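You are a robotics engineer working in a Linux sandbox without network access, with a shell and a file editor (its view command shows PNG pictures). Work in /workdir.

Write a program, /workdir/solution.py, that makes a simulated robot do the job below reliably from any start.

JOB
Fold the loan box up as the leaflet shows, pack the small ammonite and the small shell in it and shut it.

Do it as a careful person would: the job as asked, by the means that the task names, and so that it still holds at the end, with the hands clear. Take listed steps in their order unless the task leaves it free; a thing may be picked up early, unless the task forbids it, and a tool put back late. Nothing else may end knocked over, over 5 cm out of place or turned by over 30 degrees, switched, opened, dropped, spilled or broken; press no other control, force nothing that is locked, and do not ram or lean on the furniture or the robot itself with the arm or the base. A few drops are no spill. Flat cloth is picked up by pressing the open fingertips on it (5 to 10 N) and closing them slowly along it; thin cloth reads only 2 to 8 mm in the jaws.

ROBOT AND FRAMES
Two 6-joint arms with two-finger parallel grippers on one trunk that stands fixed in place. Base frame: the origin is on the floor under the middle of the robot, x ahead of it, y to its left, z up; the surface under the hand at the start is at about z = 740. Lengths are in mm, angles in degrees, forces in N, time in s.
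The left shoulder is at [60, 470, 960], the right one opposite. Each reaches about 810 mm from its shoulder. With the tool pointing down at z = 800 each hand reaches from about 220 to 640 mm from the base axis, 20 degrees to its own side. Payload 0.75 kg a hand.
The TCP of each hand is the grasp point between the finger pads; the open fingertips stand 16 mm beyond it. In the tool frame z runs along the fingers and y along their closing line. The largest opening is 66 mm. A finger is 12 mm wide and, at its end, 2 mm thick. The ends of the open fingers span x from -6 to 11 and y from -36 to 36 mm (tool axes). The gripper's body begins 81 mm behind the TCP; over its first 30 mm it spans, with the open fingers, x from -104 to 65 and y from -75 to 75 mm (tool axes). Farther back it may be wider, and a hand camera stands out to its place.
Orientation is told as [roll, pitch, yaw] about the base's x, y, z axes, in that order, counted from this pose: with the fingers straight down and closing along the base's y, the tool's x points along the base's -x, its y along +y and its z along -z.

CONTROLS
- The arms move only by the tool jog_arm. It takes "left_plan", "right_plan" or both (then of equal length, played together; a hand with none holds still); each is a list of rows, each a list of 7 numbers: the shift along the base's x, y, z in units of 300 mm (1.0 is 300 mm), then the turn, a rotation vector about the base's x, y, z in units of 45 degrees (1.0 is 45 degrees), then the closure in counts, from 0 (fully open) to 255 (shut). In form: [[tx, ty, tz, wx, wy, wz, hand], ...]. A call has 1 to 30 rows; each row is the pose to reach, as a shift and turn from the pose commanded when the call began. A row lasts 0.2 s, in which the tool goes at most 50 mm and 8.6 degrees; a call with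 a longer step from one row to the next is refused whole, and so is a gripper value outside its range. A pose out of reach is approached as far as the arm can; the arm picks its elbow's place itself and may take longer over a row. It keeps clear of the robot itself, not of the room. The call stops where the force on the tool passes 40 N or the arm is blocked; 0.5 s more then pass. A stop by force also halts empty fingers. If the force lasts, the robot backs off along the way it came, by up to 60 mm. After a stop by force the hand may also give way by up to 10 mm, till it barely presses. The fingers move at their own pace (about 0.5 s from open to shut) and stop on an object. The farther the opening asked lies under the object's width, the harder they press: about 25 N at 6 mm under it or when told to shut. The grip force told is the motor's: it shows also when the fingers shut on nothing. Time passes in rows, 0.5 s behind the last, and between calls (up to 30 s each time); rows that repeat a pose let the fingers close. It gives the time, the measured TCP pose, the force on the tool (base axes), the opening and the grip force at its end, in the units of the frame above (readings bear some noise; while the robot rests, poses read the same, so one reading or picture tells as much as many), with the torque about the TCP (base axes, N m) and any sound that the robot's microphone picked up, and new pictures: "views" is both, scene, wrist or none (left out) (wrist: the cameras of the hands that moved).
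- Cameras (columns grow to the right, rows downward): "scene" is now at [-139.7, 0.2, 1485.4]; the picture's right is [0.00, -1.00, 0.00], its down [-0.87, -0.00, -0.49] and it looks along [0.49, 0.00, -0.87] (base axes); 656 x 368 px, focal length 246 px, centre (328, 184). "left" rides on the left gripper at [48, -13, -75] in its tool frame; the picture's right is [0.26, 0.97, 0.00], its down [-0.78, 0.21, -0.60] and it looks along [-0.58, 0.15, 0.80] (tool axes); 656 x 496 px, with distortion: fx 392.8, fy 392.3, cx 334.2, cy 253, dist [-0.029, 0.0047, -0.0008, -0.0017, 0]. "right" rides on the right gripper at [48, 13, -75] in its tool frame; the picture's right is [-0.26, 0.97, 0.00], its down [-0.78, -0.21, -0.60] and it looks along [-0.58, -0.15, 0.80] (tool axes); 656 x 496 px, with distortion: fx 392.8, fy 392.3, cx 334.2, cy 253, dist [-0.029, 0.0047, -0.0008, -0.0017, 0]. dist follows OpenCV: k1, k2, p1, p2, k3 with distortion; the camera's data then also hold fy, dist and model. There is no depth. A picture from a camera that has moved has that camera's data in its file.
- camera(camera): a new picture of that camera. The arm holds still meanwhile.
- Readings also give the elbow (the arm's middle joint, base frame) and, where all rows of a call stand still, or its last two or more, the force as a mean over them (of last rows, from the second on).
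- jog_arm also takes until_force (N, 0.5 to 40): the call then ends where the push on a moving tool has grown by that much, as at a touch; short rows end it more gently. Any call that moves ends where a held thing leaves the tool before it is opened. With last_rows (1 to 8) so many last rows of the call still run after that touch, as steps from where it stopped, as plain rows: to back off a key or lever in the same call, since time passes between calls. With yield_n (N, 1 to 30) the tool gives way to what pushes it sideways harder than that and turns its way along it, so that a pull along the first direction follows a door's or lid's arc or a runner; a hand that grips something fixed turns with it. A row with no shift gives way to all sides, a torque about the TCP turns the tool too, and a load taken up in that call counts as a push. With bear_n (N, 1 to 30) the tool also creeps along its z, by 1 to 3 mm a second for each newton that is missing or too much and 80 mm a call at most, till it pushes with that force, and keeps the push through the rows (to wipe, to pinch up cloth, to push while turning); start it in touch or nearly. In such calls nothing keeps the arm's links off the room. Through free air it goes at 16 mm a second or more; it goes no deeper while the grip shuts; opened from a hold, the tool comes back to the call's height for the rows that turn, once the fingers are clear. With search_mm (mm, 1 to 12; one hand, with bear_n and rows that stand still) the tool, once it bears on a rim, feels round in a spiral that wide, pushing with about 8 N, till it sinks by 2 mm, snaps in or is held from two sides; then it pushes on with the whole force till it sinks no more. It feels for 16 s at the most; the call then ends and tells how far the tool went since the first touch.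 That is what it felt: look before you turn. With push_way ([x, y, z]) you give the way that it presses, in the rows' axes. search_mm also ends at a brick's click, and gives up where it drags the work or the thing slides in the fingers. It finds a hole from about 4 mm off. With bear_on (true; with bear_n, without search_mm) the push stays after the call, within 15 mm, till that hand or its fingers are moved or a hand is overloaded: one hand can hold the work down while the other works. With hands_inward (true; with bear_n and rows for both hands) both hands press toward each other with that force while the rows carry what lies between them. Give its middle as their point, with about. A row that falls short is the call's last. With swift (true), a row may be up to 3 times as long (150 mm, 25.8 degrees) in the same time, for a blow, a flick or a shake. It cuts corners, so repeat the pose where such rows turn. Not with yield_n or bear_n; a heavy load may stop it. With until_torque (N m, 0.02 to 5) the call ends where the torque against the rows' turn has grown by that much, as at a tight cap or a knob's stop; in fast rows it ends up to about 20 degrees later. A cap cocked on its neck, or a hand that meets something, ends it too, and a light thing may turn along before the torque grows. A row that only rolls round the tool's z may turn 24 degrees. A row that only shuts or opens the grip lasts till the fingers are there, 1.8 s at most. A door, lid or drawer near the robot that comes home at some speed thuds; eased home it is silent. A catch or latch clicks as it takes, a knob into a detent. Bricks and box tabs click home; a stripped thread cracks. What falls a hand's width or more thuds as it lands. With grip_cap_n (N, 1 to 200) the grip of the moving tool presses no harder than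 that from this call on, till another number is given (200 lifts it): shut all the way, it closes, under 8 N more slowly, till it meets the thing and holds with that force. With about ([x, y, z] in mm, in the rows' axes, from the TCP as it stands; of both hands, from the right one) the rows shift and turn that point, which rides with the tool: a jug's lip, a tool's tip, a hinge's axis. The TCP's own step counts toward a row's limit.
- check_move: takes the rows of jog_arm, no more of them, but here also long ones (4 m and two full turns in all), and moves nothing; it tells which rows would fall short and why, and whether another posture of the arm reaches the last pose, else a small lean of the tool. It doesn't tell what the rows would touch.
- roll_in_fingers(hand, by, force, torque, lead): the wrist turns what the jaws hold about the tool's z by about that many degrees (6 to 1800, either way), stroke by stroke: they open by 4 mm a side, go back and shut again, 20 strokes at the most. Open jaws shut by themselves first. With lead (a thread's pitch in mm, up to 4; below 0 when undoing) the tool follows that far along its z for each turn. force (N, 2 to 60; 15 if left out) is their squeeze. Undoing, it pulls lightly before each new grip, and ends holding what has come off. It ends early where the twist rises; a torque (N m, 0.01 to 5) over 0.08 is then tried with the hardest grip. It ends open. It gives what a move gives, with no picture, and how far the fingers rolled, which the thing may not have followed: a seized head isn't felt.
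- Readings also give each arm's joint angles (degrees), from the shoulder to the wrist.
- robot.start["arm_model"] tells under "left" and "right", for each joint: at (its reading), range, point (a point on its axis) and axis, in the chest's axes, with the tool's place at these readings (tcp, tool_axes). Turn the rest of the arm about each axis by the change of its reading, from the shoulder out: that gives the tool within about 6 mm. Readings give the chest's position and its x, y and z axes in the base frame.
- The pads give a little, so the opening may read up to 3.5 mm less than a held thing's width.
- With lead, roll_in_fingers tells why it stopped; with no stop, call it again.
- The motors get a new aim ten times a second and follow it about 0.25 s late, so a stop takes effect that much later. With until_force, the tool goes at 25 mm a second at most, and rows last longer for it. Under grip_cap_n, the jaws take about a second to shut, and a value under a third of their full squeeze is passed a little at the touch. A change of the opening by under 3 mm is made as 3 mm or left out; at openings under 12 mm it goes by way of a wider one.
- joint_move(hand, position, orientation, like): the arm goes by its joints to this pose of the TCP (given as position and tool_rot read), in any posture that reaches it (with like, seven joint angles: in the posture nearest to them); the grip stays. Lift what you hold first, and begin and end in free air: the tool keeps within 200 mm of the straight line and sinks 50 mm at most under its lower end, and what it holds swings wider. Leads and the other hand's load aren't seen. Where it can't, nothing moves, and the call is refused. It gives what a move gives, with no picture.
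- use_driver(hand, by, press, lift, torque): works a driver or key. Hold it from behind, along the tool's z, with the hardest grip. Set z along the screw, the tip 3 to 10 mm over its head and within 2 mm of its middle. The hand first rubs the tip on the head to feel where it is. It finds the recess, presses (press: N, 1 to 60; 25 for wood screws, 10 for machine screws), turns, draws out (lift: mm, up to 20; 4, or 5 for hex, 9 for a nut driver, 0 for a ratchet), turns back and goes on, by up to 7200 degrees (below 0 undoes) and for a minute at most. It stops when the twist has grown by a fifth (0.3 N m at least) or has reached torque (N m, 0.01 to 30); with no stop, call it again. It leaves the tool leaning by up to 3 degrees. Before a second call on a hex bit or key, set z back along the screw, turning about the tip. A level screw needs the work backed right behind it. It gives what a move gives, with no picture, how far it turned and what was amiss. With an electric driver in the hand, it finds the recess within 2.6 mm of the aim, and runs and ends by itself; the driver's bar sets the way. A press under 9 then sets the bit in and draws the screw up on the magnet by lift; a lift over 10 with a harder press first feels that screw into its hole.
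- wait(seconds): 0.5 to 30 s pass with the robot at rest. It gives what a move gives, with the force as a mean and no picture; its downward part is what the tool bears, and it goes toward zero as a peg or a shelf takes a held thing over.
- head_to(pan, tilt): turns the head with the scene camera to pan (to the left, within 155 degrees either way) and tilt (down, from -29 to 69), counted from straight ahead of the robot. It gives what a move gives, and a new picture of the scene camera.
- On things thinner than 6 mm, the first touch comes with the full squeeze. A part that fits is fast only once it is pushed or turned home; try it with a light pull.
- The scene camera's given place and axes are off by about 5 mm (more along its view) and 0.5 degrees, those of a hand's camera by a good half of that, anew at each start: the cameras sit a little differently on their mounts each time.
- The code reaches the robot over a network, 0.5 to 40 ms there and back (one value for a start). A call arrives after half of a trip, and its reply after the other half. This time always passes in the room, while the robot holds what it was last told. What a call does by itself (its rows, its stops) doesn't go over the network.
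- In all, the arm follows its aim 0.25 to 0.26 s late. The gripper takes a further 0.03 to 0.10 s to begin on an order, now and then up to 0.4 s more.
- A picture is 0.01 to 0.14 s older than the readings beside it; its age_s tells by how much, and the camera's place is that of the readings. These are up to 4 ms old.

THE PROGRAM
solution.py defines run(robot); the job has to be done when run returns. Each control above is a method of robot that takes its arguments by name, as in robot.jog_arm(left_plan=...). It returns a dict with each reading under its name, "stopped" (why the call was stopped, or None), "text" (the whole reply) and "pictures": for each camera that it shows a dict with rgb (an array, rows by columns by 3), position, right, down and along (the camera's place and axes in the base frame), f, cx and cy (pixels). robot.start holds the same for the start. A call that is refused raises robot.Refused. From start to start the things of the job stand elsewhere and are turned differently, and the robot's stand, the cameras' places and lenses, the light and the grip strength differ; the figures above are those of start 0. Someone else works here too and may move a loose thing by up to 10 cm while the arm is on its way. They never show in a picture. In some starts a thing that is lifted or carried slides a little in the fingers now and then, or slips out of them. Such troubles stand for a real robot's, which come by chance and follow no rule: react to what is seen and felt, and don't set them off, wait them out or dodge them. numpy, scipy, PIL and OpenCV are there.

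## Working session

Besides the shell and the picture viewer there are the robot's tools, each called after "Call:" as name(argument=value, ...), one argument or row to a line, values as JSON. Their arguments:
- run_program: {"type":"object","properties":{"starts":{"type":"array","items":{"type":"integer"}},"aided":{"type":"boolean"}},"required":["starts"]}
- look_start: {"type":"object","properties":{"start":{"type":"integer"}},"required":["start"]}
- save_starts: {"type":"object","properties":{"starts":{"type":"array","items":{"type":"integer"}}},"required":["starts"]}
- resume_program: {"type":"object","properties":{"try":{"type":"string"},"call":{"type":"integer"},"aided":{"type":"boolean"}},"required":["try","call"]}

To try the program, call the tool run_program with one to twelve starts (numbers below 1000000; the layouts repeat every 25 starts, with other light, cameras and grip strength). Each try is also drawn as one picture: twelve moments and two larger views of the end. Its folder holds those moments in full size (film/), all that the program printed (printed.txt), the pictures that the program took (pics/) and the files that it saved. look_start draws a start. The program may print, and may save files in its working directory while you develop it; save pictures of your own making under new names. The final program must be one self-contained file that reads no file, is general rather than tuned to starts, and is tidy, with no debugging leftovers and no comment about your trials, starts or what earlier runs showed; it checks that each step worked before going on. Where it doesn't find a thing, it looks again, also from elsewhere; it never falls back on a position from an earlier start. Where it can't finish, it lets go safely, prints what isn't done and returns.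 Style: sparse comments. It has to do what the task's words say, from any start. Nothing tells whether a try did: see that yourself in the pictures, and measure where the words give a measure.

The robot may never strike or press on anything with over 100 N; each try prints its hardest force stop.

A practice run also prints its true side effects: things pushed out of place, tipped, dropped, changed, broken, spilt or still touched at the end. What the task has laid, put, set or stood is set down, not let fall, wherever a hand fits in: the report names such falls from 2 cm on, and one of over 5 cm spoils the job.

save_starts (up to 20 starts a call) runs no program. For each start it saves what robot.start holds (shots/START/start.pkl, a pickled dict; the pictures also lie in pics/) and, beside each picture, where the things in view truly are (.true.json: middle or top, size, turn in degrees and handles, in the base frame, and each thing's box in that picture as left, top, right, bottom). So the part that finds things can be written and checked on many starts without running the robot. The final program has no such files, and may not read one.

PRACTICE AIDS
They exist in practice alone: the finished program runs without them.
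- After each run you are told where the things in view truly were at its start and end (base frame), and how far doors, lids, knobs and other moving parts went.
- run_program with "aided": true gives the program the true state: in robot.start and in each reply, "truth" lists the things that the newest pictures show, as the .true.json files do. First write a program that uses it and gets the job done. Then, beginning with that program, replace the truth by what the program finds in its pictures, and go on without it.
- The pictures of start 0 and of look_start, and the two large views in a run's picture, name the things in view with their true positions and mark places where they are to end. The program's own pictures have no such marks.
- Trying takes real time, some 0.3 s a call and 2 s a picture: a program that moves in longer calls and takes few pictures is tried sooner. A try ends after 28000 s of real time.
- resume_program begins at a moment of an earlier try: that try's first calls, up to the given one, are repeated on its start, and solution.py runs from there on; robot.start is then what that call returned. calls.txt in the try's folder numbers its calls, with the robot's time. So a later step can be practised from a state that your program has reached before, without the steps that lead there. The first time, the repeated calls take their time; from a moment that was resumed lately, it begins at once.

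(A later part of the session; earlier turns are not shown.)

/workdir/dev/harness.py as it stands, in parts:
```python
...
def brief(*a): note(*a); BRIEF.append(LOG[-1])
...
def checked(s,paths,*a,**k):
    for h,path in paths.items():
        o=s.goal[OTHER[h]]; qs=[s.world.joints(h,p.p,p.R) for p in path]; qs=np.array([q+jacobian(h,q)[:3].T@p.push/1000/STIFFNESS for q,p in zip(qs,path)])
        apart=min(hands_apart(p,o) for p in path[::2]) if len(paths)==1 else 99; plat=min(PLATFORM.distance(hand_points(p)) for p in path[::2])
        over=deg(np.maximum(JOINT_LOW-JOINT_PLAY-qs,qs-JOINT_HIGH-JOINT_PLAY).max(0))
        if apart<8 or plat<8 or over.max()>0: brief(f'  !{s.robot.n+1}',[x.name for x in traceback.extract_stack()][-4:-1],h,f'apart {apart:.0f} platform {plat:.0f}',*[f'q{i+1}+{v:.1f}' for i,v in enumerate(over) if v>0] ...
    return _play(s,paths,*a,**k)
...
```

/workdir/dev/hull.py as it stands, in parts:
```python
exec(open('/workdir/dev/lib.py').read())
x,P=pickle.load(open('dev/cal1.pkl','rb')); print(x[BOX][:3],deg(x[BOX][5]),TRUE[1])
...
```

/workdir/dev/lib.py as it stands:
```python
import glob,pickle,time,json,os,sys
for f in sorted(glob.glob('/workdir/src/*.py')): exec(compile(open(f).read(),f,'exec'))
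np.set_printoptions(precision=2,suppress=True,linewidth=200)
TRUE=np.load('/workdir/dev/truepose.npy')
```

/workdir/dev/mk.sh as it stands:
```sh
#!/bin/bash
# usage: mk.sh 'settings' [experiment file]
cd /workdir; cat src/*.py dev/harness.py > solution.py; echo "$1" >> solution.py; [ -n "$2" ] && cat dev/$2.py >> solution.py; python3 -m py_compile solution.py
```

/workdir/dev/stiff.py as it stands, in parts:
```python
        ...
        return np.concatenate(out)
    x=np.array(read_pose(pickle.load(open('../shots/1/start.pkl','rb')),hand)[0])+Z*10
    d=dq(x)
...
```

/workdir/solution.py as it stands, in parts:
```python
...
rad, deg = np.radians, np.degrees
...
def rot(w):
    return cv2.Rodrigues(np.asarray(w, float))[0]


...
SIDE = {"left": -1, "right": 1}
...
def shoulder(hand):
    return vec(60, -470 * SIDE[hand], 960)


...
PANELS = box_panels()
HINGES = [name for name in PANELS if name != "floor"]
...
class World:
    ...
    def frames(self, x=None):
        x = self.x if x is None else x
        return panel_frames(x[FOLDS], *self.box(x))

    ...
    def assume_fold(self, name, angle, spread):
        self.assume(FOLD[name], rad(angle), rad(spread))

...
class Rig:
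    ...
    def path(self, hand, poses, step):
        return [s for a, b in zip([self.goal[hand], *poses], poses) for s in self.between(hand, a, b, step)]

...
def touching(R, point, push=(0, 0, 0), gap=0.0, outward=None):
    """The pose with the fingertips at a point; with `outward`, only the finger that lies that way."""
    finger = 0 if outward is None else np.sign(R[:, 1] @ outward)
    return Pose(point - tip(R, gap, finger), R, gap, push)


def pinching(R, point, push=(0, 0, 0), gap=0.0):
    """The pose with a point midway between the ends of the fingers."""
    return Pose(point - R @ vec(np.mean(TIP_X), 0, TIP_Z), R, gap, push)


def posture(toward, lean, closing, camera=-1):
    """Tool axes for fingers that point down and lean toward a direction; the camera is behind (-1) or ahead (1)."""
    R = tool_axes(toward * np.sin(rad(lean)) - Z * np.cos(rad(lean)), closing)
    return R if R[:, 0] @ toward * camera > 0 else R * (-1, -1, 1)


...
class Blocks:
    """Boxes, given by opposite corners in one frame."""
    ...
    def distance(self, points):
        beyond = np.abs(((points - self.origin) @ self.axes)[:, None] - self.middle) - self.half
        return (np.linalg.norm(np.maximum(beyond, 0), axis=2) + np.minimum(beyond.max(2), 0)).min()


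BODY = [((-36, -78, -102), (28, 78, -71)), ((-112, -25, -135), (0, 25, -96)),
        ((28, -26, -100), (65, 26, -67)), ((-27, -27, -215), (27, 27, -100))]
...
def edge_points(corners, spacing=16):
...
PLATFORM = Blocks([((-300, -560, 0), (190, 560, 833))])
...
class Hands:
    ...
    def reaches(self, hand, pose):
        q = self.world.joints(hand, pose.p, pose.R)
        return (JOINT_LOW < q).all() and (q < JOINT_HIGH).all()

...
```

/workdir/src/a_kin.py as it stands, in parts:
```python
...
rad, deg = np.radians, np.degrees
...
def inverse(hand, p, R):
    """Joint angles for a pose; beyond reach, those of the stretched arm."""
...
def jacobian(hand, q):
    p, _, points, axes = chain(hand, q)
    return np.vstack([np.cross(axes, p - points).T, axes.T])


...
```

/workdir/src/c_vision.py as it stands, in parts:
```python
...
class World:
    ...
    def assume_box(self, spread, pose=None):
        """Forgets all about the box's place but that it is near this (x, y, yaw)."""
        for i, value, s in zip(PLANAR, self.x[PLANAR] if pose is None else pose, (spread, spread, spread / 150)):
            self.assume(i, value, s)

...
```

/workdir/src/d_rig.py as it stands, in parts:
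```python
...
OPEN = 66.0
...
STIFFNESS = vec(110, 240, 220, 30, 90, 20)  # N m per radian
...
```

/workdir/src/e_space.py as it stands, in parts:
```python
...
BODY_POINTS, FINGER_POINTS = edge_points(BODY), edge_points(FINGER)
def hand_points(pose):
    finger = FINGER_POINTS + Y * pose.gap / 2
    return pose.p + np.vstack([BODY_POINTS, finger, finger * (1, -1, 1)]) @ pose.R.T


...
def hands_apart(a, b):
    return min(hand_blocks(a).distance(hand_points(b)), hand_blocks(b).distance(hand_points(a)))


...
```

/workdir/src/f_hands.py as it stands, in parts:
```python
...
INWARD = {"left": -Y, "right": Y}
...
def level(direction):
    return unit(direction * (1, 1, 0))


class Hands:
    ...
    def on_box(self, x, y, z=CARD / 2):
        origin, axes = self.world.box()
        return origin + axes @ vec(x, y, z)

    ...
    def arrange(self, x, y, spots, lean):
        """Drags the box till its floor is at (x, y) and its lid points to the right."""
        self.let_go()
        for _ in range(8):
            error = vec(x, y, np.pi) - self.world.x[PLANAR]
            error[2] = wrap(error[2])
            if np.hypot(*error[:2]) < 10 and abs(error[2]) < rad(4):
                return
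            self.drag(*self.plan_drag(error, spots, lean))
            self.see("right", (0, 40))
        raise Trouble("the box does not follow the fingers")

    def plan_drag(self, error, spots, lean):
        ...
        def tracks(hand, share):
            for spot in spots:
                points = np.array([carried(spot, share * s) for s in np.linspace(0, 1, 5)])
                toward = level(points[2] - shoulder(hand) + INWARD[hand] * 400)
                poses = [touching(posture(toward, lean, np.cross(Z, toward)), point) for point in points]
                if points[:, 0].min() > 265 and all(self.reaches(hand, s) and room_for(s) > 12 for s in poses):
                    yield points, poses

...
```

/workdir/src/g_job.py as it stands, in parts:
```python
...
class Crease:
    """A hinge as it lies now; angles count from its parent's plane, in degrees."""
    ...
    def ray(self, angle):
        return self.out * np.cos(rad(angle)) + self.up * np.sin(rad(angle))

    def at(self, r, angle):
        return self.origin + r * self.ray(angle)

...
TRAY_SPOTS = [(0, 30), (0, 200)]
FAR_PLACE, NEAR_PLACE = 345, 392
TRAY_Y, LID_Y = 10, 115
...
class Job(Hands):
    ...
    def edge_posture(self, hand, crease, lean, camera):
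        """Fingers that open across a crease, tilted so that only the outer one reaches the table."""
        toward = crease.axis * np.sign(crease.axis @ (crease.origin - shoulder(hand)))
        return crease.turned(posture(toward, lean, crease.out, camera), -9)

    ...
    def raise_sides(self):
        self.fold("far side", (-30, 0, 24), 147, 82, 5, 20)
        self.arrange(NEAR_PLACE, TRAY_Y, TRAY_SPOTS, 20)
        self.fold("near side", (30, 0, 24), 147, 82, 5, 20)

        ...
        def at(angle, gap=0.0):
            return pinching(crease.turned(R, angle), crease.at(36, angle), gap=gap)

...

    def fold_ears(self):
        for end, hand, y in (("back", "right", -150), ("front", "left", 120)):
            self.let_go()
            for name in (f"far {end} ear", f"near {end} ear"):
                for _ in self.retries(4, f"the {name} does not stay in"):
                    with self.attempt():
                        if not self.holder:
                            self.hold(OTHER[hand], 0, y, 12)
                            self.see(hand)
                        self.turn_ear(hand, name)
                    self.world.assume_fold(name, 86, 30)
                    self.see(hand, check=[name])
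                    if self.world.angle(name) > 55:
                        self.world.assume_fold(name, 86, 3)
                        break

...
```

```bash
cd /workdir && awk '/^def run\(robot\)/{p=1} p' runs/021_start1/solution.py | cut -c1-200 | grep -n "hold\|shift"; python3 - <<'E'
s=open('src/f_hands.py').read()
s=s.replace('''                toward = level(points[2] - shoulder(hand) + INWARD[hand] * 400)
                poses = [touching(posture(toward, lean, np.cross(Z, toward)), point) for point in points]
''','''                toward = level(points[2] - shoulder(hand) + INWARD[hand] * 400)
                R = posture(toward, lean, np.cross(Z, toward)) @ rot(Z * SIDE[hand] * np.pi / 2)
                poses = [touching(R, point) for point in points]
''')
open('src/f_hands.py','w').write(s)
s=open('src/g_job.py').read()
s=s.replace('"far side", (-30, 0, 24)','"far side", (40, 0, 24)').replace('"near side", (30, 0, 24)','"near side", (-40, 0, 24)')
open('src/g_job.py','w').write(s)
s=open('dev/harness.py').read()
s=s.replace('''        if apart<8 or plat<8 or over.max()>0: brief(''','''        pts=np.vstack([edge_points([PANELS[n].bounds],8)@R.T+t for n,(R,t) in s.world.frames().items()]); card=min(Blocks(BODY,p.p,p.R).distance(pts) for p in path[::2]+path[-1:])
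        if apart<8 or plat<8 or over.max()>0 or card<3: brief(''').replace("platform {plat:.0f}'","platform {plat:.0f} card {card:.0f}'")
open('dev/harness.py','w').write(s)
E
dev/mk.sh && time python3 dev/fake.py 1 0
```

```text
6:    L.hold('left',0,-20)
10:        rig.move('right',rig.goal['right'].shifted(Z*20),view); L.look('right')
13:    rig.move('right',view); L.look('right'); L.release(); rig.move('left',rig.goal['left'].shifted(vec(0,120,60)))
1   !104 ['sweep', 'push', 'move'] right apart -0 platform 135 card 63
  !106 ['sweep', 'push', 'move'] right apart -0 platform 135 card 75
  !121 ['pry', 'travel', 'move'] right apart 22 platform 4 card 63
  !122 ['raise_sides', 'fold', 'pry'] right apart 16 platform 5 card 55
  !126 ['sweep', 'push', 'move'] right apart -0 platform 11 card 63
  !128 ['sweep', 'push', 'move'] right apart -0 platform 48 card 75
  !140 ['run', 'fold_ears', 'turn_ear'] right apart 108 platform 192 card 59 q2+5.8 q3+0.6
  !142 ['run', 'fold_ears', 'turn_ear'] right apart 108 platform 192 card 59 q2+5.8 q3+0.6
== s10 call 199 t=449
0   !111 ['sweep', 'push', 'move'] right apart -0 platform 135 card 63
  !113 ['sweep', 'push', 'move'] right apart -0 platform 135 card 75
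  !128 ['pry', 'travel', 'move'] right apart 22 platform 4 card 63
  !129 ['raise_sides', 'fold', 'pry'] right apart 16 platform 5 card 55
  !133 ['sweep', 'push', 'move'] right apart -0 platform 11 card 63
  !135 ['sweep', 'push', 'move'] right apart -0 platform 48 card 75
  !147 ['run', 'fold_ears', 'turn_ear'] right apart 108 platform 192 card 59 q2+5.8 q3+0.6
  !149 ['run', 'fold_ears', 'turn_ear'] right apart 108 platform 192 card 59 q2+5.8 q3+0.6
== s10 call 206 t=492
real	0m13.005s
user	0m12.865s
sys	0m0.176s
```

```bash
cd /workdir && cat > dev/t.py <<'E'
exec(open('/workdir/dev/lib.py').read())
st=pickle.load(open('shots/1/start.pkl','rb'))
class R_: start=st
j=Job(R_); w=j.world; w.assume_box(1,(345,10,np.pi)); c=Crease(w,'far side'); R=j.edge_posture('right',c,20,-1)
for hx,hy,lean,gap in ((0,-20,40,0),(40,0,40,24),(40,0,40,0),(40,-15,40,24),(45,-15,40,16),(40,-25,40,24),(40,-15,45,24),(50,-15,43,20)):
    H=touching(posture(-Y,lean,X),j.on_box(hx,hy),gap=gap); out=[]
    for angle in (61,90,110,130,150):
        P=touching(R,c.at(37,angle)-c.ray(angle+90)*1.5,(0,0,0),np.interp(angle,(60,90,130),(OPEN,40,14)),c.out); out.append(round(hands_apart(P,H)))
    print(hx,hy,lean,gap,out,hand_points(H)[:len(BODY_POINTS),2].min()-740,deg(inverse('left',H.p,H.R)).round())
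E
python3 dev/t.py
```

```text
0 -20 40 0 [-4, -5, -4, -1, 4] 30.417397720209465 [  47.   40.  103.   79.   26. -113.]
40 0 40 24 [6, 7, 5, 5, -1] 30.417397720209465 [  53.   39.  106.   86.   23. -115.]
40 0 40 0 [6, 7, 5, 5, -1] 30.417397720209465 [  53.   39.  106.   86.   23. -115.]
40 -15 40 24 [20, 16, 11, 8, 2] 30.417397720209465 [  52.   37.  109.   89.   23. -119.]
45 -15 40 16 [20, 21, 16, 12, 6] 30.417397720209465 [  52.   37.  109.   90.   23. -121.]
40 -25 40 24 [24, 18, 13, 9, 8] 30.417397720209465 [  51.   36.  111.   90.   24. -122.]
40 -15 45 24 [25, 19, 14, 11, 11] 21.879751057680778 [  51.   38.  111.  103.   27. -135.]
50 -15 43 20 [26, 26, 22, 19, 13] 25.315720631183922 [  52.   37.  112.  101.   25. -132.]
```

```bash
cd /workdir && python3 - <<'E'
s=open('src/g_job.py').read()
s=s.replace('"far side", (40, 0, 24)','"far side", (45, -15, 24, 43)').replace('"near side", (-40, 0, 24)','"near side", (-45, -15, 24, 43)').replace('345, 392','345, 397')
s=s.replace('''    def fold_ears(self):
''','''    def fold_ears(self):
        self.arrange(FAR_PLACE + 5, TRAY_Y - 5, TRAY_SPOTS, 20)
''')
open('src/g_job.py','w').write(s)
s=open('src/f_hands.py').read()
s=s.replace('gap=24','gap=20').replace('np.hypot(*error[:2]) < 10','abs(error[0]) < 7 and abs(error[1]) < 12')
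open('src/f_hands.py','w').write(s)
E
dev/mk.sh 'UNTIL=5; KEEP=True' && python3 dev/fake.py $(seq 0 24) 2>&1 | cut -c1-150
```

```text
0 == s6 call 212 t=522
1 == s6 call 205 t=480
2 == s6 call 219 t=499
3 FAILED Trouble('the fossils are in the way')
== end call 140 t=222
4 == s6 call 224 t=514
5 == s6 call 222 t=519
6 == s6 call 216 t=494
7 == s6 call 205 t=473
8 == s6 call 215 t=483
9 == s6 call 232 t=524
10 == s6 call 217 t=502
11 == s6 call 205 t=466
12 == s6 call 217 t=504
13 == s6 call 217 t=498
14 == s6 call 204 t=467
15 == s6 call 217 t=496
16 == s6 call 220 t=489
17 == s6 call 218 t=492
18 == s6 call 216 t=488
19 == s6 call 218 t=498
20   !1 ['park', 'travel', 'move'] left apart 219 platform 149 card 294 q3+0.3
== s6 call 223 t=529
21 == s6 call 216 t=498
22 == s6 call 217 t=485
23 == s6 call 217 t=491
24 == s6 call 192 t=458
```

Call:
run_program(
  starts=[1,12],
  aided=true,
)

```text
start 1: the program ran to its end; ended at 500 s after 227 calls; force stops 0; side effects: loan box is still touched; picture: runs/047_start1/film.png
truly, at the start (base frame, mm): loan box middle [360.0, -92.0, 741.0], turned -170.0 degrees; small ammonite middle [420.0, 243.0, 751.0], turned -99.0 degrees; loan box inside top [360.0, -94.0, 743.0], turned -170.0 degrees; small shell middle [359.0, 117.0, 751.0], turned 174.0 degrees; loan box right side middle [255.0, -110.0, 741.0], turned to -0.0 degrees (shut 90.0, open 0.0); loan box back wall middle [376.0, -184.0, 741.0], turned to -0.0 degrees (shut 90.0, open 0.0); loan box front wall middle [343.0, 1.0, 741.0], turned to -0.0 degrees (shut 90.0, open 0.0); loan box right back ear middle [271.0, -202.0, 741.0], turned to 0.0 degrees (shut 90.0, open 0.0); loan box wall top middle [339.0, 28.0, 741.0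], turned to -0.0 degrees (shut 90.0, open 0.0); loan box right front ear middle [239.0, -17.0, 741.0], turned to -0.0 degrees (shut 90.0, open 0.0); loan box left side middle [464.0, -73.0, 741.0], turned to -0.0 degrees (shut 90.0, open 0.0); loan box inner wall middle [334.0, 55.0, 741.0], turned to 0.0 degrees (shut 90.0, open 0.0); loan box left back ear middle [480.0, -165.0, 741.0], turned to 0.0 degrees (shut 90.0, open 0.0); loan box left front ear middle [448.0, 20.0, 741.0], turned to -0.0 degrees (shut 90.0, open 0.0); loan box lid middle [391.0, -271.0, 741.0], turned to 0.0 degrees (shut 90.0, open 0.0); loan box right lid wing middle [298.0, -291.0, 741.0], turned to 0.0 degrees (shut 90.0, open 0.0)
truly, at the end (base frame, mm): loan box middle [392.0, 2.0, 741.0], turned -179.0 degrees; small ammonite middle [420.0, 271.0, 751.0], turned -99.0 degrees; loan box inside top [392.0, 0.0, 743.0], turned -179.0 degrees; small shell middle [320.0, 268.0, 751.0], turned 174.0 degrees; loan box left side middle [476.0, 4.0, 766.0], turned to 83.3 degrees (shut 90.0, open 0.0); loan box left front ear middle [475.0, 99.0, 766.0], turned to -0.6 degrees (shut 90.0, open 0.0); loan box front wall middle [390.0, 96.0, 742.0], turned to 0.0 degrees (shut 90.0, open 0.0); loan box wall top middle [390.0, 124.0, 742.0], turned to -0.0 degrees (shut 90.0, open 0.0); loan box left back ear middle [478.0, -90.0, 766.0], turned to -0.6 degrees (shut 90.0, open 0.0); loan box back wall middle [394.0, -92.0, 741.0], turned to 0.0 degrees (shut 90.0, open 0.0); loan box right side middle [312.0, 1.0, 766.0], turned to 93.9 degrees (shut 90.0, open 0.0); loan box inner wall middle [389.0, 151.0, 742.0], turned to 0.0 degrees (shut 90.0, open 0.0); loan box right front ear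 middle [292.0, 89.0, 767.0], turned to -38.3 degrees (shut 90.0, open 0.0); loan box right back ear middle [297.0, -87.0, 767.0], turned to -38.3 degrees (shut 90.0, open 0.0); loan box lid middle [395.0, -180.0, 742.0], turned to -0.0 degrees (shut 90.0, open 0.0); loan box left lid wing middle [491.0, -181.0, 742.0], turned to 0.1 degrees (shut 90.0, open 0.0)
truly, parts that move: loan box right side turns from 90 (shut) to 0 (open) degrees: -0 at the start, -0 to 158.4 on the way, 93.9 at the end; loan box back wall turns from 90 (shut) to 0 (open) degrees: -0 at the start, -0 to -0 on the way, 0 at the end; loan box front wall turns from 90 (shut) to 0 (open) degrees: -0 at the start, -0 to 0.1 on the way, 0 at the end; loan box right back ear turns from 90 (shut) to 0 (open) degrees: 0 at the start, -70.7 to 0 on the way, -38.3 at the end; loan box wall top turns from 90 (shut) to 0 (open) degrees: -0 at the start, -0 to -0 on the way, -0 at the end; loan box right front ear turns from 90 (shut) to 0 (open) degrees: -0 at the start, -70.7 to -0 on the way, -38.3 at the end; loan box left side turns from 90 (shut) to 0 (open) degrees: -0 at the start, -0 to 140.9 on the way, 83.3 at the end; loan box inner wall turns from 90 (shut) to 0 (open) degrees: 0 at the start, 0 to 0 on the way, 0 at the end
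== s3 call 118 t=260
  !169 ['pry', 'travel', 'move'] right apart 39 platform 4 card 63
  !170 ['fold', 'pry', 'settle'] right apart 39 platform 4 card 63
  !171 ['raise_sides', 'fold', 'pry'] right apart 34 platform 6 card 55
  !181 ['pry', 'travel', 'move'] right apart 40 platform 4 card 60
  !182 ['fold', 'pry', 'settle'] right apart 40 platform 4 card 60
  !183 ['fold', 'pry', 'settle'] right apart 40 platform 4 card 60
  !184 ['fold', 'pry', 'settle'] right apart 40 platform 4 card 60
  !185 ['fold', 'pry', 'settle'] right apart 40 platform 4 card 60
  !186 ['raise_sides', 'fold', 'pry'] right apart 35 platform 6 card 52
FAILED Trouble('the near side does not stay up')
== end call 227 t=500

start 12: the program ran to its end; ended at 657 s after 290 calls; force stops 0; side effects: loan box is still touched; picture: runs/047_start12/film.png
truly, at the start (base frame, mm): loan box middle [341.0, -188.0, 741.0], turned 162.0 degrees; small ammonite middle [362.0, 81.0, 751.0], turned -10.0 degrees; loan box inside top [340.0, -190.0, 743.0], turned 162.0 degrees; small shell middle [377.0, 148.0, 751.0], turned 13.0 degrees; loan box back wall middle [311.0, -277.0, 741.0], turned to -0.0 degrees (shut 90.0, open 0.0); loan box left side middle [441.0, -222.0, 741.0], turned to -0.0 degrees (shut 90.0, open 0.0); loan box left back ear middle [412.0, -310.0, 741.0], turned to 0.0 degrees (shut 90.0, open 0.0); loan box front wall middle [370.0, -99.0, 741.0], turned to -0.0 degrees (shut 90.0, open 0.0); loan box right side middle [240.0, -155.0, 741.0], turned to -0.0 degrees (shut 90.0, open 0.0); loan box inner wall middle [387.0, -47.0, 741.0], turned to 0.0 degrees (shut 90.0, open 0.0); loan box right back ear middle [211.0, -244.0, 741.0], turned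 to 0.0 degrees (shut 90.0, open 0.0); loan box left front ear middle [471.0, -131.0, 741.0], turned to -0.0 degrees (shut 90.0, open 0.0); loan box wall top middle [379.0, -73.0, 741.0], turned to -0.0 degrees (shut 90.0, open 0.0); loan box lid middle [284.0, -361.0, 741.0], turned to -0.0 degrees (shut 90.0, open 0.0); loan box left lid wing middle [373.0, -394.0, 741.0], turned to 0.0 degrees (shut 90.0, open 0.0); loan box right front ear middle [270.0, -65.0, 741.0], turned to -0.0 degrees (shut 90.0, open 0.0)
truly, at the end (base frame, mm): loan box middle [358.0, 0.0, 741.0], turned 179.0 degrees; small ammonite middle [383.0, 266.0, 751.0], turned -10.0 degrees; loan box inside top [358.0, -2.0, 743.0], turned 179.0 degrees; small shell middle [481.0, 268.0, 751.0], turned 12.0 degrees; loan box back wall middle [356.0, -94.0, 742.0], turned to 0.1 degrees (shut 90.0, open 0.0); loan box right back ear middle [299.0, -66.0, 770.0], turned to 87.5 degrees (shut 90.0, open 0.0); loan box left back ear middle [414.0, -68.0, 769.0], turned to 86.9 degrees (shut 90.0, open 0.0); loan box right side middle [273.0, 1.0, 766.0], turned to 82.1 degrees (shut 90.0, open 0.0); loan box left side middle [442.0, -2.0, 766.0], turned to 83.0 degrees (shut 90.0, open 0.0); loan box right front ear middle [303.0, 68.0, 770.0], turned to 87.0 degrees (shut 90.0, open 0.0); loan box left front ear middle [414.0, 66.0, 769.0], turned to 86.5 degrees (shut 90.0, open 0.0); loan box front wall middle [359.0, 88.0, 757.0], turned to 40.1 degrees (shut 90.0, open 0.0); loan box lid middle [355.0, -183.0, 742.0], turned to -0.1 degrees (shut 90.0, open 0.0); loan box wall top middle [360.0, 109.0, 776.0], turned to 5.6 degrees (shut 90.0, open 0.0); loan box right lid wing middle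 [260.0, -184.0, 742.0], turned to 0.1 degrees (shut 90.0, open 0.0); loan box left lid wing middle [450.0, -187.0, 742.0], turned to 0.1 degrees (shut 90.0, open 0.0)
truly, parts that move: loan box back wall turns from 90 (shut) to 0 (open) degrees: -0 at the start, -1.5 to 0.1 on the way, 0.1 at the end; loan box left side turns from 90 (shut) to 0 (open) degrees: -0 at the start, -0 to 140.2 on the way, 83 at the end; loan box left back ear turns from 90 (shut) to 0 (open) degrees: 0 at the start, -11.8 to 148.8 on the way, 86.9 at the end; loan box front wall turns from 90 (shut) to 0 (open) degrees: -0 at the start, -1 to 73.9 on the way, 40.1 at the end; loan box right side turns from 90 (shut) to 0 (open) degrees: -0 at the start, -0 to 140.8 on the way, 82.1 at the end; loan box inner wall turns from 90 (shut) to 0 (open) degrees: 0 at the start, 0 to 47.4 on the way, 21.3 at the end; loan box right back ear turns from 90 (shut) to 0 (open) degrees: 0 at the start, -12.9 to 149.9 on the way, 87.5 at the end; loan box left front ear turns from 90 (shut) to 0 (open) degrees: -0 at the start, -11.9 to 148 on the way, 86.5 at the end
  !168 ['raise_sides', 'fold', 'pry'] right apart 34 platform 3 card 55
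  !171 ['fold', 'sweep', 'move'] right apart 31 platform 7 card 63
  !178 ['pry', 'travel', 'move'] right apart 39 platform 3 card 61
  !179 ['fold', 'pry', 'settle'] right apart 39 platform 3 card 61
  !180 ['fold', 'pry', 'settle'] right apart 39 platform 3 card 61
  !181 ['fold', 'pry', 'settle'] right apart 39 platform 3 card 61
  !182 ['fold', 'pry', 'settle'] right apart 39 platform 3 card 61
  !183 ['raise_sides', 'fold', 'pry'] right apart 34 platform 4 card 53
  !186 ['fold', 'sweep', 'move'] right apart 31 platform 7 card 62
== s4 call 192 t=430
== s5 call 272 t=616
== s6 call 290 t=657
```

```bash
cd /workdir && cut -c1-140 runs/047_start1/log.txt | grep -v '!' | awk '/== s3/{p=1} p' ; echo; grep -c 'ok' runs/047_start12/log.txt; grep 'NO' runs/047_start*/log.txt | head -20; cut -c1-120 runs/047_start12/log.txt | grep -v '!' | awk '/== s3/{p=1} p' | grep -v "turn_ear"
```

```text
== s3 call 118 t=260
 see123 r 30 ok 187 193 0 box[-0.6  3.1] 0.1
  130 pry FS=34 box=(343,0,179) 
  131 pry FS=12 
  133 sweep FS=136 FFE=-2 FBE=-2 
  134 sweep FFE=-6 FBE=-6 
  135 sweep FS=80 FFE=-1 FBE=-1 
 see138 r 30 ok 189 199 4 box[0.3 3.5] 0.6 FS=80~0(80)
  141 sweep FS=139 FFE=-8 FBE=-8 
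  142 sweep FS=141 FFE=-13 FBE=-13 
  143 sweep FS=84 FFE=-1 FBE=-1 
 see146 r 30 ok 190 198 1 box[-0.1  3.2] 0.6 FS=84~0(84)
  154 drag box=(386,2,-180) 
 see156 r 30 ok 186 187 5 box[0.9 4.2] 0.6
  162 drag box=(390,2,-179) 
 see164 r 30 ok 199 197 2 box[1.7 4.9] -0.1
 see168 r 30 ok 178 188 0 box[1.6 5.1] -0.1
  172 pry NS=4 
 see180 r 30 ok 177 186 6 box[1.8 4.7] 0.2 NS=4~1(4)
  187 pry NS=72 
  188 pry NS=34 
  190 sweep NS=142 NFE=-14 NBE=-14 
  191 sweep NFE=-20 NBE=-20 box=(392,2,-179) 
  192 sweep NS=84 NFE=-7 NBE=-7 
 see195 r 30 ok 155 195 1 box[1.4 4.2] 0.2 NS=79~0(84) NFE=-0~0(-7) NBE=0~0(-7)
  198 sweep NS=145 NFE=-22 NBE=-22 
  199 sweep NS=149 NFE=-38 NBE=-38 
  200 sweep NS=88 NFE=-17 NBE=-17 
 see203 r 30 ok 144 188 1 box[1.3 4.4] 0.4 NS=74~1(88) NFE=-0~0(-17) NBE=0~0(-17)
  208 sweep NS=75 
 see211 r 30 ok 148 182 1 box[1.5 4.6] 0.3 NS=61~1(75) NFE=-0~0(-17) NBE=0~0(-17)
  214 sweep NS=88 
  216 sweep NS=75 
 see219 r 30 ok 146 179 1 box[1.5 4.3] 0.3 NS=56~1(75) NFE=-0~0(-17) NBE=0~0(-17)
  222 sweep NS=151 NFE=-40 NBE=-40 
  223 sweep NS=158 NFE=-71 NBE=-71 
  224 sweep NS=94 NFE=-38 NBE=-38 
 see227 r 30 ok 146 178 2 box[1.5 4.3] 0.3 NS=40~2(94) NFE=-0~0(-38) NBE=0~0(-38)
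FAILED Trouble('the near side does not stay up')
== end call 227 t=500

47
runs/047_start1/log.txt: see29 r 60 NO 0 0 0 
runs/047_start1/log.txt: see29 r 30 NO 0 0 0 
runs/047_start1/log.txt: see29 r 130 NO 0 0 0 
runs/047_start1/log.txt: see29 r 50 NO 0 0 0 
runs/047_start1/log.txt: see104 l 60 NO 0 0 0 
runs/047_start1/log.txt: see104 l 30 NO 0 0 0 
runs/047_start1/log.txt: see104 l 130 NO 0 0 0 
runs/047_start1/log.txt: see104 l 50 NO 0 0 0 
runs/047_start12/log.txt: see22 r 60 NO 0 0 0 
runs/047_start12/log.txt: see22 r 30 NO 0 0 0 
runs/047_start12/log.txt: see22 r 130 NO 0 0 0 
runs/047_start12/log.txt: see22 r 50 NO 0 0 0 
runs/047_start12/log.txt: see113 l 60 NO 0 0 0 
runs/047_start12/log.txt: see113 l 30 NO 0 0 0 
runs/047_start12/log.txt: see113 l 130 NO 0 0 0 
runs/047_start12/log.txt: see113 l 50 NO 0 0 0 
== s3 call 118 t=276
 see123 r 30 ok 191 191 0 box[-1.2  7.1] -0.3
  130 pry FS=29 box=(345,-4,178) 
  131 pry FS=10 
  133 sweep FS=136 FFE=-3 FBE=-3 
  135 sweep FS=80 FFE=-1 FBE=-1 
 see138 r 30 ok 185 190 4 box[-0.7  7.6] 0.3 FS=80~0(80)
  141 sweep FS=139 FFE=-8 FBE=-8 
  142 sweep FFE=-12 FBE=-12 
  143 sweep FS=83 FFE=-1 FBE=-1 
 see146 r 30 ok 187 192 1 box[-0.6  7.6] 0.2 FS=83~0(83)
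  154 drag box=(391,1,180) 
 see156 r 30 ok 202 201 2 box[-0.3  8.3] 0.0
 see162 r 30 ok 171 175 0 box[-0.3  8.1] 0.0
  169 pry NS=2 
 see177 r 30 ok 170 174 6 box[-0.   7.9] 0.2 NS=2~1(2)
  184 pry NS=32 box=(393,0,-179) 
  185 pry NS=13 
  187 sweep NS=138 NFE=-6 NBE=-6 
  188 sweep NS=141 NFE=-13 NBE=-13 
  189 sweep NS=82 NFE=-1 NBE=-1 
 see192 r 30 ok 187 192 2 box[-0.   7.5] 0.2 NS=81~0(82)
== s4 call 192 t=430
  193 let_go box=(395,-1,-179) 
  201 drag box=(362,-1,179) 
 see203 r 30 ok 232 234 6 box[-1.1  7.6] 0.2
  211 drag box=(356,-1,179) 
 see213 r 30 ok 226 225 1 box[-1.6  7.3] 0.2
 see218 r 30 ok 250 258 1 box[-2.1  7.4] 0.1
 see229 r 30 ok 259 264 1 box[-1.8  7.3] 0.1 FBE=86~30(87)
 see240 r 30 ok 264 262 3 box[-2.1  7.4] 0.1 NBE=86~30(88)
 see247 l 30 ok 293 294 1 box[-2.3  7.5] 0.1
 see260 l 30 ok 307 307 1 box[-1.8  6.9] 0.4 FFE=86~30(86)
 see272 l 30 ok 296 295 2 box[-2.3  7.1] 0.4 NFE=86~30(87)
== s5 call 272 t=616
  275 hold box=(358,-1,179) 
 see278 l 30 ok 241 241 0 box[-1.3  7.4] 0.4
  282 pry top=18 inner=47 
  283 pry top=4 inner=20 
  285 sweep front=73 top=12 inner=34 
  287 sweep front=40 top=6 inner=21 
 see290 l 30 ok 194 193 1 box[-1.9  5.6] 0.3 front=39~1(40) inner=22~3(21)
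== s6 call 290 t=657
```

```bash
cd /workdir && cut -c1-120 runs/047_start12/log.txt | grep -v '!' | awk '/== s3/{exit} 1' | grep -v "NO\|60 ok"; python3 - <<'E'
import re
exec(open('/workdir/dev/lib.py').read())
st=pickle.load(open('shots/1/start.pkl','rb'))
class R_: start=st
j=Job(R_); w=j.world
for name,C,hand,lean in (('far side',(345,10),'right',20),('near side',(397,10),'right',20),('front',(350,5),'left',0)):
    w.assume_box(1,(*C,np.pi)); c=Crease(w,name); R=j.edge_posture(hand,c,lean,-1); P=touching(R,c.at(50,0),gap=OPEN,outward=c.out)
    J=jacobian(hand,inverse(hand,P.p,P.R))[:3]; print(name,J@(J.T@(-c.out*18)/1000/STIFFNESS), J@(J.T@(-Z*4)/1000/STIFFNESS))
E
sed -n '165,173p' runs/047_start12/calls.txt | cut -c1-200
```

```text
  1 travel box=(341,-188,162) ammonite=(362,81,751) shell=(377,148,751) 
 see3 s 0 ok 324 438 1 box[-2.2  1.2] -0.5
== s1 call 35 t=98
  44 set_aside ammonite=(381,267,784) 
  45 set_down ammonite=(382,266,762) 
  46 set_down ammonite=(382,267,754) 
  47 set_down ammonite=(383,266,751) 
  56 pick shell=(378,150,752) 
  57 set_aside shell=(483,269,783) 
  58 set_down shell=(481,268,761) 
  59 set_down shell=(481,268,752) 
== s2 call 64 t=143
 see66 r 30 ok 268 268 1 box[0.6 1.9] -0.2
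  73 drag box=(349,-69,174) 
  74 drag box=(351,-11,-180) 
 see76 r 30 ok 273 271 13 box[-1.2  6.4] 0.4
  82 drag box=(348,0,-179) 
 see84 r 30 ok 280 278 1 box[-1.7  7.1] -0.2
far side [-54.48  31.14  -7.53] [-1.67 -3.78 -8.72]
near side [ 46.32 -11.6    8.87] [-1.97 -3.98 -6.65]
front [-11.4  -32.37  12.92] [-2.13  2.87 -4.94]
165 376.0 s jog_arm
166 376.9 s jog_arm
167 377.7 s jog_arm
168 379.0 s jog_arm
169 383.1 s jog_arm
170 384.7 s jog_arm
171 386.2 s jog_arm
172 390.6 s jog_arm
173 396.1 s wait
```

```bash
cd /workdir && for r in 030 032 033 034 035; do echo "## $r"; grep -v "^ *\[" runs/${r}_start1/printed.txt | sed -E 's/\[3[0-9.]+, -?[0-9.]+, 74[0-9.]+\] -?[0-9.]+ //; s/ wall//g; s/wall //g; s/[rl](front|back) ear=[0-9]+ //g; s/ +/ /g' | cut -c1-110 | tail -22; done; awk '/^def run\(robot\)/{p=1} p' runs/030_start1/solution.py | grep -n "pinch\|for " | cut -c1-170
```

```text
## 030
up tip [ -1. -49.9 80.5] F [ 2.1 -2.8 1.2] rside=82 lside=76 inner=20 front=83 top=32 0
75 tip [ -1.2 -31.6 66. ] F [ 1.4 -2.8 3.4] lside=78 inner=30 front=91 top=42 0
gap 62.9 90 tip [ -1. -28.1 57.3] F [ 3. -4.8 5. ] lside=81 inner=36 front=92 top=47 0
gap 51.5 105 tip [ -1.2 -28.4 50.9] F [ 5.4 -9.1 12.7] rside=83 lside=84 inner=46 top=48 0
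gap 42.8 120 tip [ -2.7 -27.1 45.2] F [ 4.9 -7.5 15.1] rside=84 lside=85 inner=66 front=91 top=38 0
gap 37.2 132 tip [ -2.6 -34.4 31.4] F [ 1.1 -1.7 4.9] rside=85 lside=84 inner=85 front=90 top=44 0
STATE c call 9
gap 31.0 22 tip [ -2.7 -39.3 26.9] F [ 2.7 -3.5 7.8] lside=85 inner=95 front=91 0
gap 23.2 20 tip [ -2.3 -47.7 25.8] F [-0.6 1. 2.4] rside=86 lside=86 inner=106 front=90 top=45 0
gap 15.2 18 tip [ -2.5 -55.3 24.5] F [ 1.4 -0.2 2.6] rside=87 lside=87 inner=115 top=50 0
gap 8.1 squeeze tip [ -2.8 -62. 23.8] F [-1.3 1.2 3.8] rside=88 lside=88 inner=122 front=91 top=58 0
open tip [ -3.1 -49.1 23.6] F [-1.4 2. 1.3] inner=108 front=89 top=46 0
look False 124 263 [368.6 -6.9] 183.1 0
end rside=85 lside=76 inner=65 front=51 top=28 0
STATE d call 16
## 032
gap 8.1 24.0 squeeze tip [ -2.4 -61.9 27.2] F [-1.9 2.5 1.6] inner=122 top=57 front=91 rside=88 lside=88 0
STATE e call 3
gap 8.1 14 tip [ -2.4 -62.1 27.1] F [-2.3 3.4 6.6] inner=121 top=59 front=90 0
gap 8.1 22 tip [ -2.5 -62.1 27. ] F [-1. 3.7 15.6] inner=120 top=60 0
gap 8.1 30 tip [ -2.6 -62.1 27. ] F [-0.6 2.6 22.1] inner=119 0
gap 8.1 36 tip [ -2.4 -62.4 26.1] F [-1.1 2.9 25.9] top=61 0
gap 8.1 42 tip [ -1.9 -62.4 21.2] F [-2.3 7.1 26.3] inner=118 0
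ease tip [ -1.7 -62.3 21. ] F [-2.6 5.5 1.4] 0
open tip [ -0.2 -52.7 21.5] F [-0. 1.5 -1.9] inner=110 top=52 front=89 0
look False 143 263 [368.6 -6.9] 183.1 0
end inner=69 top=34 front=52 rside=85 lside=76 0
STATE d call 12
## 033
gap 2.8 118 tip [ -1. -119. 4.] F [ 4.3 -7.9 7.3] inner=21 front=1 top=103 0
held tip [ -1. -119. 4.] F [ 4.3 -7.9 7.3] top=104 0
back tip [ -1. -109.7 30. ] F [-2.1 1.4 -0.9] inner=10 front=34 top=71 0
rest tip [ -0.1 -80.7 99.8] F [ 2.4 -4.5 -0.9] inner=14 front=22 top=60 0
look True 206 362 [368.8 -7.3] 183.1 0
free 0
STATE a call 12
under tip [ 0.1 -112.1 4.9] F [ 1.4 -0.9 1.4] 0
up tip [ -0.7 -74. 42.5] F [ 2.8 -6.1 0.6] rside=82 front=86 top=55 0
gap 49.6 41 tip [ -1.3 -70. 42.9] F [ 1.3 -4.8 1.9] lside=78 inner=16 front=91 top=54 0
gap 42.8 40 tip [ -1.3 -71. 41.8] F [ 0.7 -2.2 4.7] rside=86 lside=86 inner=26 front=90 top=67 0
gap 40.6 38 tip [ -1.2 -70.5 43.5] F [ 3.2 -6.6 9.4] lside=90 inner=39 front=91 top=66 0
gap 39.7 30 tip [ -1.6 -70.2 42. ] F [ 7.2 -10.3 17.1] rside=87 lside=92 inner=41 top=69 0
gap 35.6 23 tip [ -2. -70.4 38.8] F [ 3.8 -6.4 21.9] inner=55 top=63 0
gap 22.3 21 tip [ -3.9 -70.9 24.5] F [-4.2 3.7 2.6] rside=90 lside=90 inner=54 front=90 top=97 0
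gap 18.0 20 tip [ -3.9 -71.2 24.5] F [-2.3 1.8 3.3] inner=62 front=89 0
STATE c call 23
gap 17.4 squeeze tip [ -3.8 -71.1 24.6] F [-4.9 5.9 0.1] inner=63 top=96 0
open tip [ -3.3 -78.7 24.4] F [-2.7 3.7 0.2] inner=54 front=88 top=95 0
look False 116 260 [368.8 -7.3] 183.1 0
end rside=85 lside=76 inner=32 front=52 top=60 0
STATE d call 27
## 034
gap 32.5 low tip [ -1.5 -71.1 11. ] F [-0.4 -1.9 4.6] top=97 inner=52 front=89 rside=90 lside=90 0
gap 22.0 24 tip [ -2. -70.9 10.5] F [ 1.1 -1. 5.5] top=91 inner=70 lside=89 0
gap 21.4 19 tip [ -3.8 -69.5 19. ] F [-2.6 -0.3 -4.7] back=4 4
gap 18.3 15 tip [ -5.2 -68.5 23.4] F [-0.9 1.3 -3.7] top=83 inner=83 back=5 rside=89 5
gap 15.8 11 tip [ -6.1 -67.7 26.6] F [-1.2 -0. -2.6] top=77 inner=92 back=7 lside=88 7
gap 14.3 6 tip [ -5.7 -68. 26.3] F [-3.8 3.9 -4.4] top=74 inner=98 7
gap 13.9 down tip [ -3.4 -72.1 23.2] F [ 0.8 -0.3 0.8] back=5 5
open tip [ -4.9 -64.7 24.2] F [ 0.5 -0.5 -0.3] top=73 back=0 0
look False 129 306 [368.8 -7.3] 183.1 0
end top=74 0
STATE d call 10
## 035
look True 199 360 [370. -12.8] 182.7 0
low tip [ -0.7 -81.2 5.1] F [-2.2 2.2 -1.7] lside=88 rside=89 inner=98 front=89 top=74 0
gap 21.7 0.0 22 tip [ -1.2 -73.4 6.5] F [-2.8 4.6 -1. ] 0
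gap 15.5 4.8 14 tip [ -1.3 -70.4 6.6] F [-2.1 2.2 -0.5] 0
gap 8.4 23.8 0 tip [ -1.2 -67.9 6.6] F [-0.9 2.4 -0.5] rside=88 inner=107 front=90 0
open tip [ -0.9 -78.6 6.6] F [-1.5 3.3 -2. ] lside=89 rside=89 inner=100 top=79 0
up top=80 0
STATE a call 13
8 tip [ 1. -64.9 51.5] F [-0.7 0.7 12.2] inner=98 top=81 0
16 tip [ 0.8 -64.7 50.6] F [ 0.8 -0.7 20. ] inner=90 top=89 0
24 tip [ 0.7 -64.7 50.6] F [-0.4 1.1 29.4] top=90 0
32 tip [ 0.6 -64.8 50.7] F [-0.8 0.4 32. ] 0
look False 202 379 [370. -12.8] 182.7 0
end inner=89 front=89 0
STATE d call 29
12:    rig.move(h,*[roof(a,45,2) for a in range(45,88,10)],step=10,free=False); L.show('up',f)
14:    for b,tilt,outer in ((90,8,22),(105,8,12),(120,6,5),(132,3,3)):
18:    for z,gap in ((22,30),(20,22),(18,14)):
```

```bash
cd /workdir && cat > dev/t.py <<'E'
exec(open('/workdir/dev/lib.py').read())
st=pickle.load(open('shots/1/start.pkl','rb'))
class R_: start=st
j=Job(R_); w=j.world; w.assume_box(1,(350,5,np.pi))
for n in HINGES:
    if 'side' in n or 'ear' in n or n in('front','top','inner'): w.assume_fold(n,90,1)
c=Crease(w,'front'); pts=np.vstack([edge_points([PANELS[n].bounds],8)@R.T+t for n,(R,t) in w.frames().items()])
for lx in (-20,-35):
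  L=pinching(posture(X,0,Y),j.on_box(lx,-65.7,6),gap=9); out=[]
  for rx in (50,62):
    for az in (90,75,60,45,30):
      for lean in (20,30,40,50):
        for roll in (0,45,90,135,180,225,270,315):
            t=rot(Z*rad(az))@X; R=posture(t,lean,np.cross(Z,t))@rot(Z*rad(roll)); P=touching(R,j.on_box(rx,-65.7,50.6))
            if j.reaches('right',P): out.append((round(min(hands_apart(P,L),PLATFORM.distance(hand_points(P)))),rx,az,lean,roll,round(Blocks(BODY,P.p,P.R).distance(pts)),deg(inverse('right',P.p,P.R)).round()))
  print(lx,deg(inverse('left',L.p,L.R)).round())
  for lean in (20,30,40,50):
    for o in sorted([o for o in out if o[3]==lean],key=lambda o:-o[0])[:3]: print('  ',*o)
E
python3 dev/t.py; awk '/^def run\(robot\)/{p=1} p' runs/029_start1/solution.py | grep -n "pinch" | cut -c1-190
```

```text
-20 [52. 46. 77. -0. 57. 52.]
   4 62 45 20 135 72 [ 70.  45.  72. -12.  45. 167.]
   4 62 45 20 225 62 [  70.   44.   73.  -12.   45. -103.]
   4 62 45 20 315 63 [ 71.  46.  70. -12.  47. -13.]
   8 62 45 30 225 48 [ 72.  41.  84. -26.  31. -89.]
   8 62 30 30 225 57 [ 74.  43.  78. -32.  41. -69.]
   5 62 60 30 315 45 [ 69.  40.  85. -11.  26. -27.]
   4 62 45 40 0 41 [ 73.  39.  90. -53.  22.  73.]
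   4 62 45 40 45 33 [ 73.  39.  92. -55.  21. 120.]
   2 50 30 40 45 40 [ 75.  42.  85. -53.  34. 130.]
   3 50 45 50 45 13 [ 73.  39.  98. -98.  21. 163.]
   1 62 90 50 315 16 [  60.   39.   98.   97.   23. -163.]
   0 62 90 50 225 6 [ 59.  40.  98.  97.  24. 106.]
-35 [51. 47. 74. -0. 59. 51.]
   18 62 45 20 225 62 [  70.   44.   73.  -12.   45. -103.]
   18 62 45 20 315 63 [ 71.  46.  70. -12.  47. -13.]
   17 62 30 20 225 68 [ 72.  46.  69. -17.  51. -84.]
   13 62 75 30 270 38 [  66.   39.   87.   11.   25. -108.]
   12 62 45 30 0 51 [ 72.  41.  82. -25.  32.  45.]
   9 62 75 30 315 47 [ 66.  40.  85.  10.  26. -62.]
   14 50 45 40 45 28 [ 71.  39.  91. -53.  21. 117.]
   7 50 45 40 0 33 [ 72.  40.  89. -51.  22.  70.]
   5 62 90 40 90 18 [60. 39. 91. 56. 23. 12.]
   11 62 90 50 270 -1 [ 59.  39.  99.  98.  23. 150.]
   8 62 90 50 315 16 [  60.   39.   98.   97.   23. -163.]
   5 62 90 50 90 -1 [ 58.  40.  98.  97.  24. -29.]
5:    def pinch(a,t,gap=0,back=0):
8:    rig.move(h,pinch(43,12,40,70)); rig.move(h,pinch(43,12,40,0),step=12); rig.settle(h)
9:    rig.play({h:[pinch(43,12)]*6},free=False,grip_cap_n=25); print('gap',rig.reply['left_finger_gap'],end=' '); L.show('grip',f)
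11:        rig.play({h:[pinch(a0+(a1-a0)*k,t0+(t1-t0)*k) for k in np.linspace(0,1,8)[1:]]},free=False); print('gap',rig.reply['left_finger_gap'],end=' '); L.show(t1,f)
13:    rig.play({h:[pinch(50,t) for t in (62,54,46,38)]+[pinch(50,38,30)]*3+[pinch(50,38,30,b) for b in (20,40,60,75)]},free=False,grip_cap_n=200); L.show('rest',f)
```

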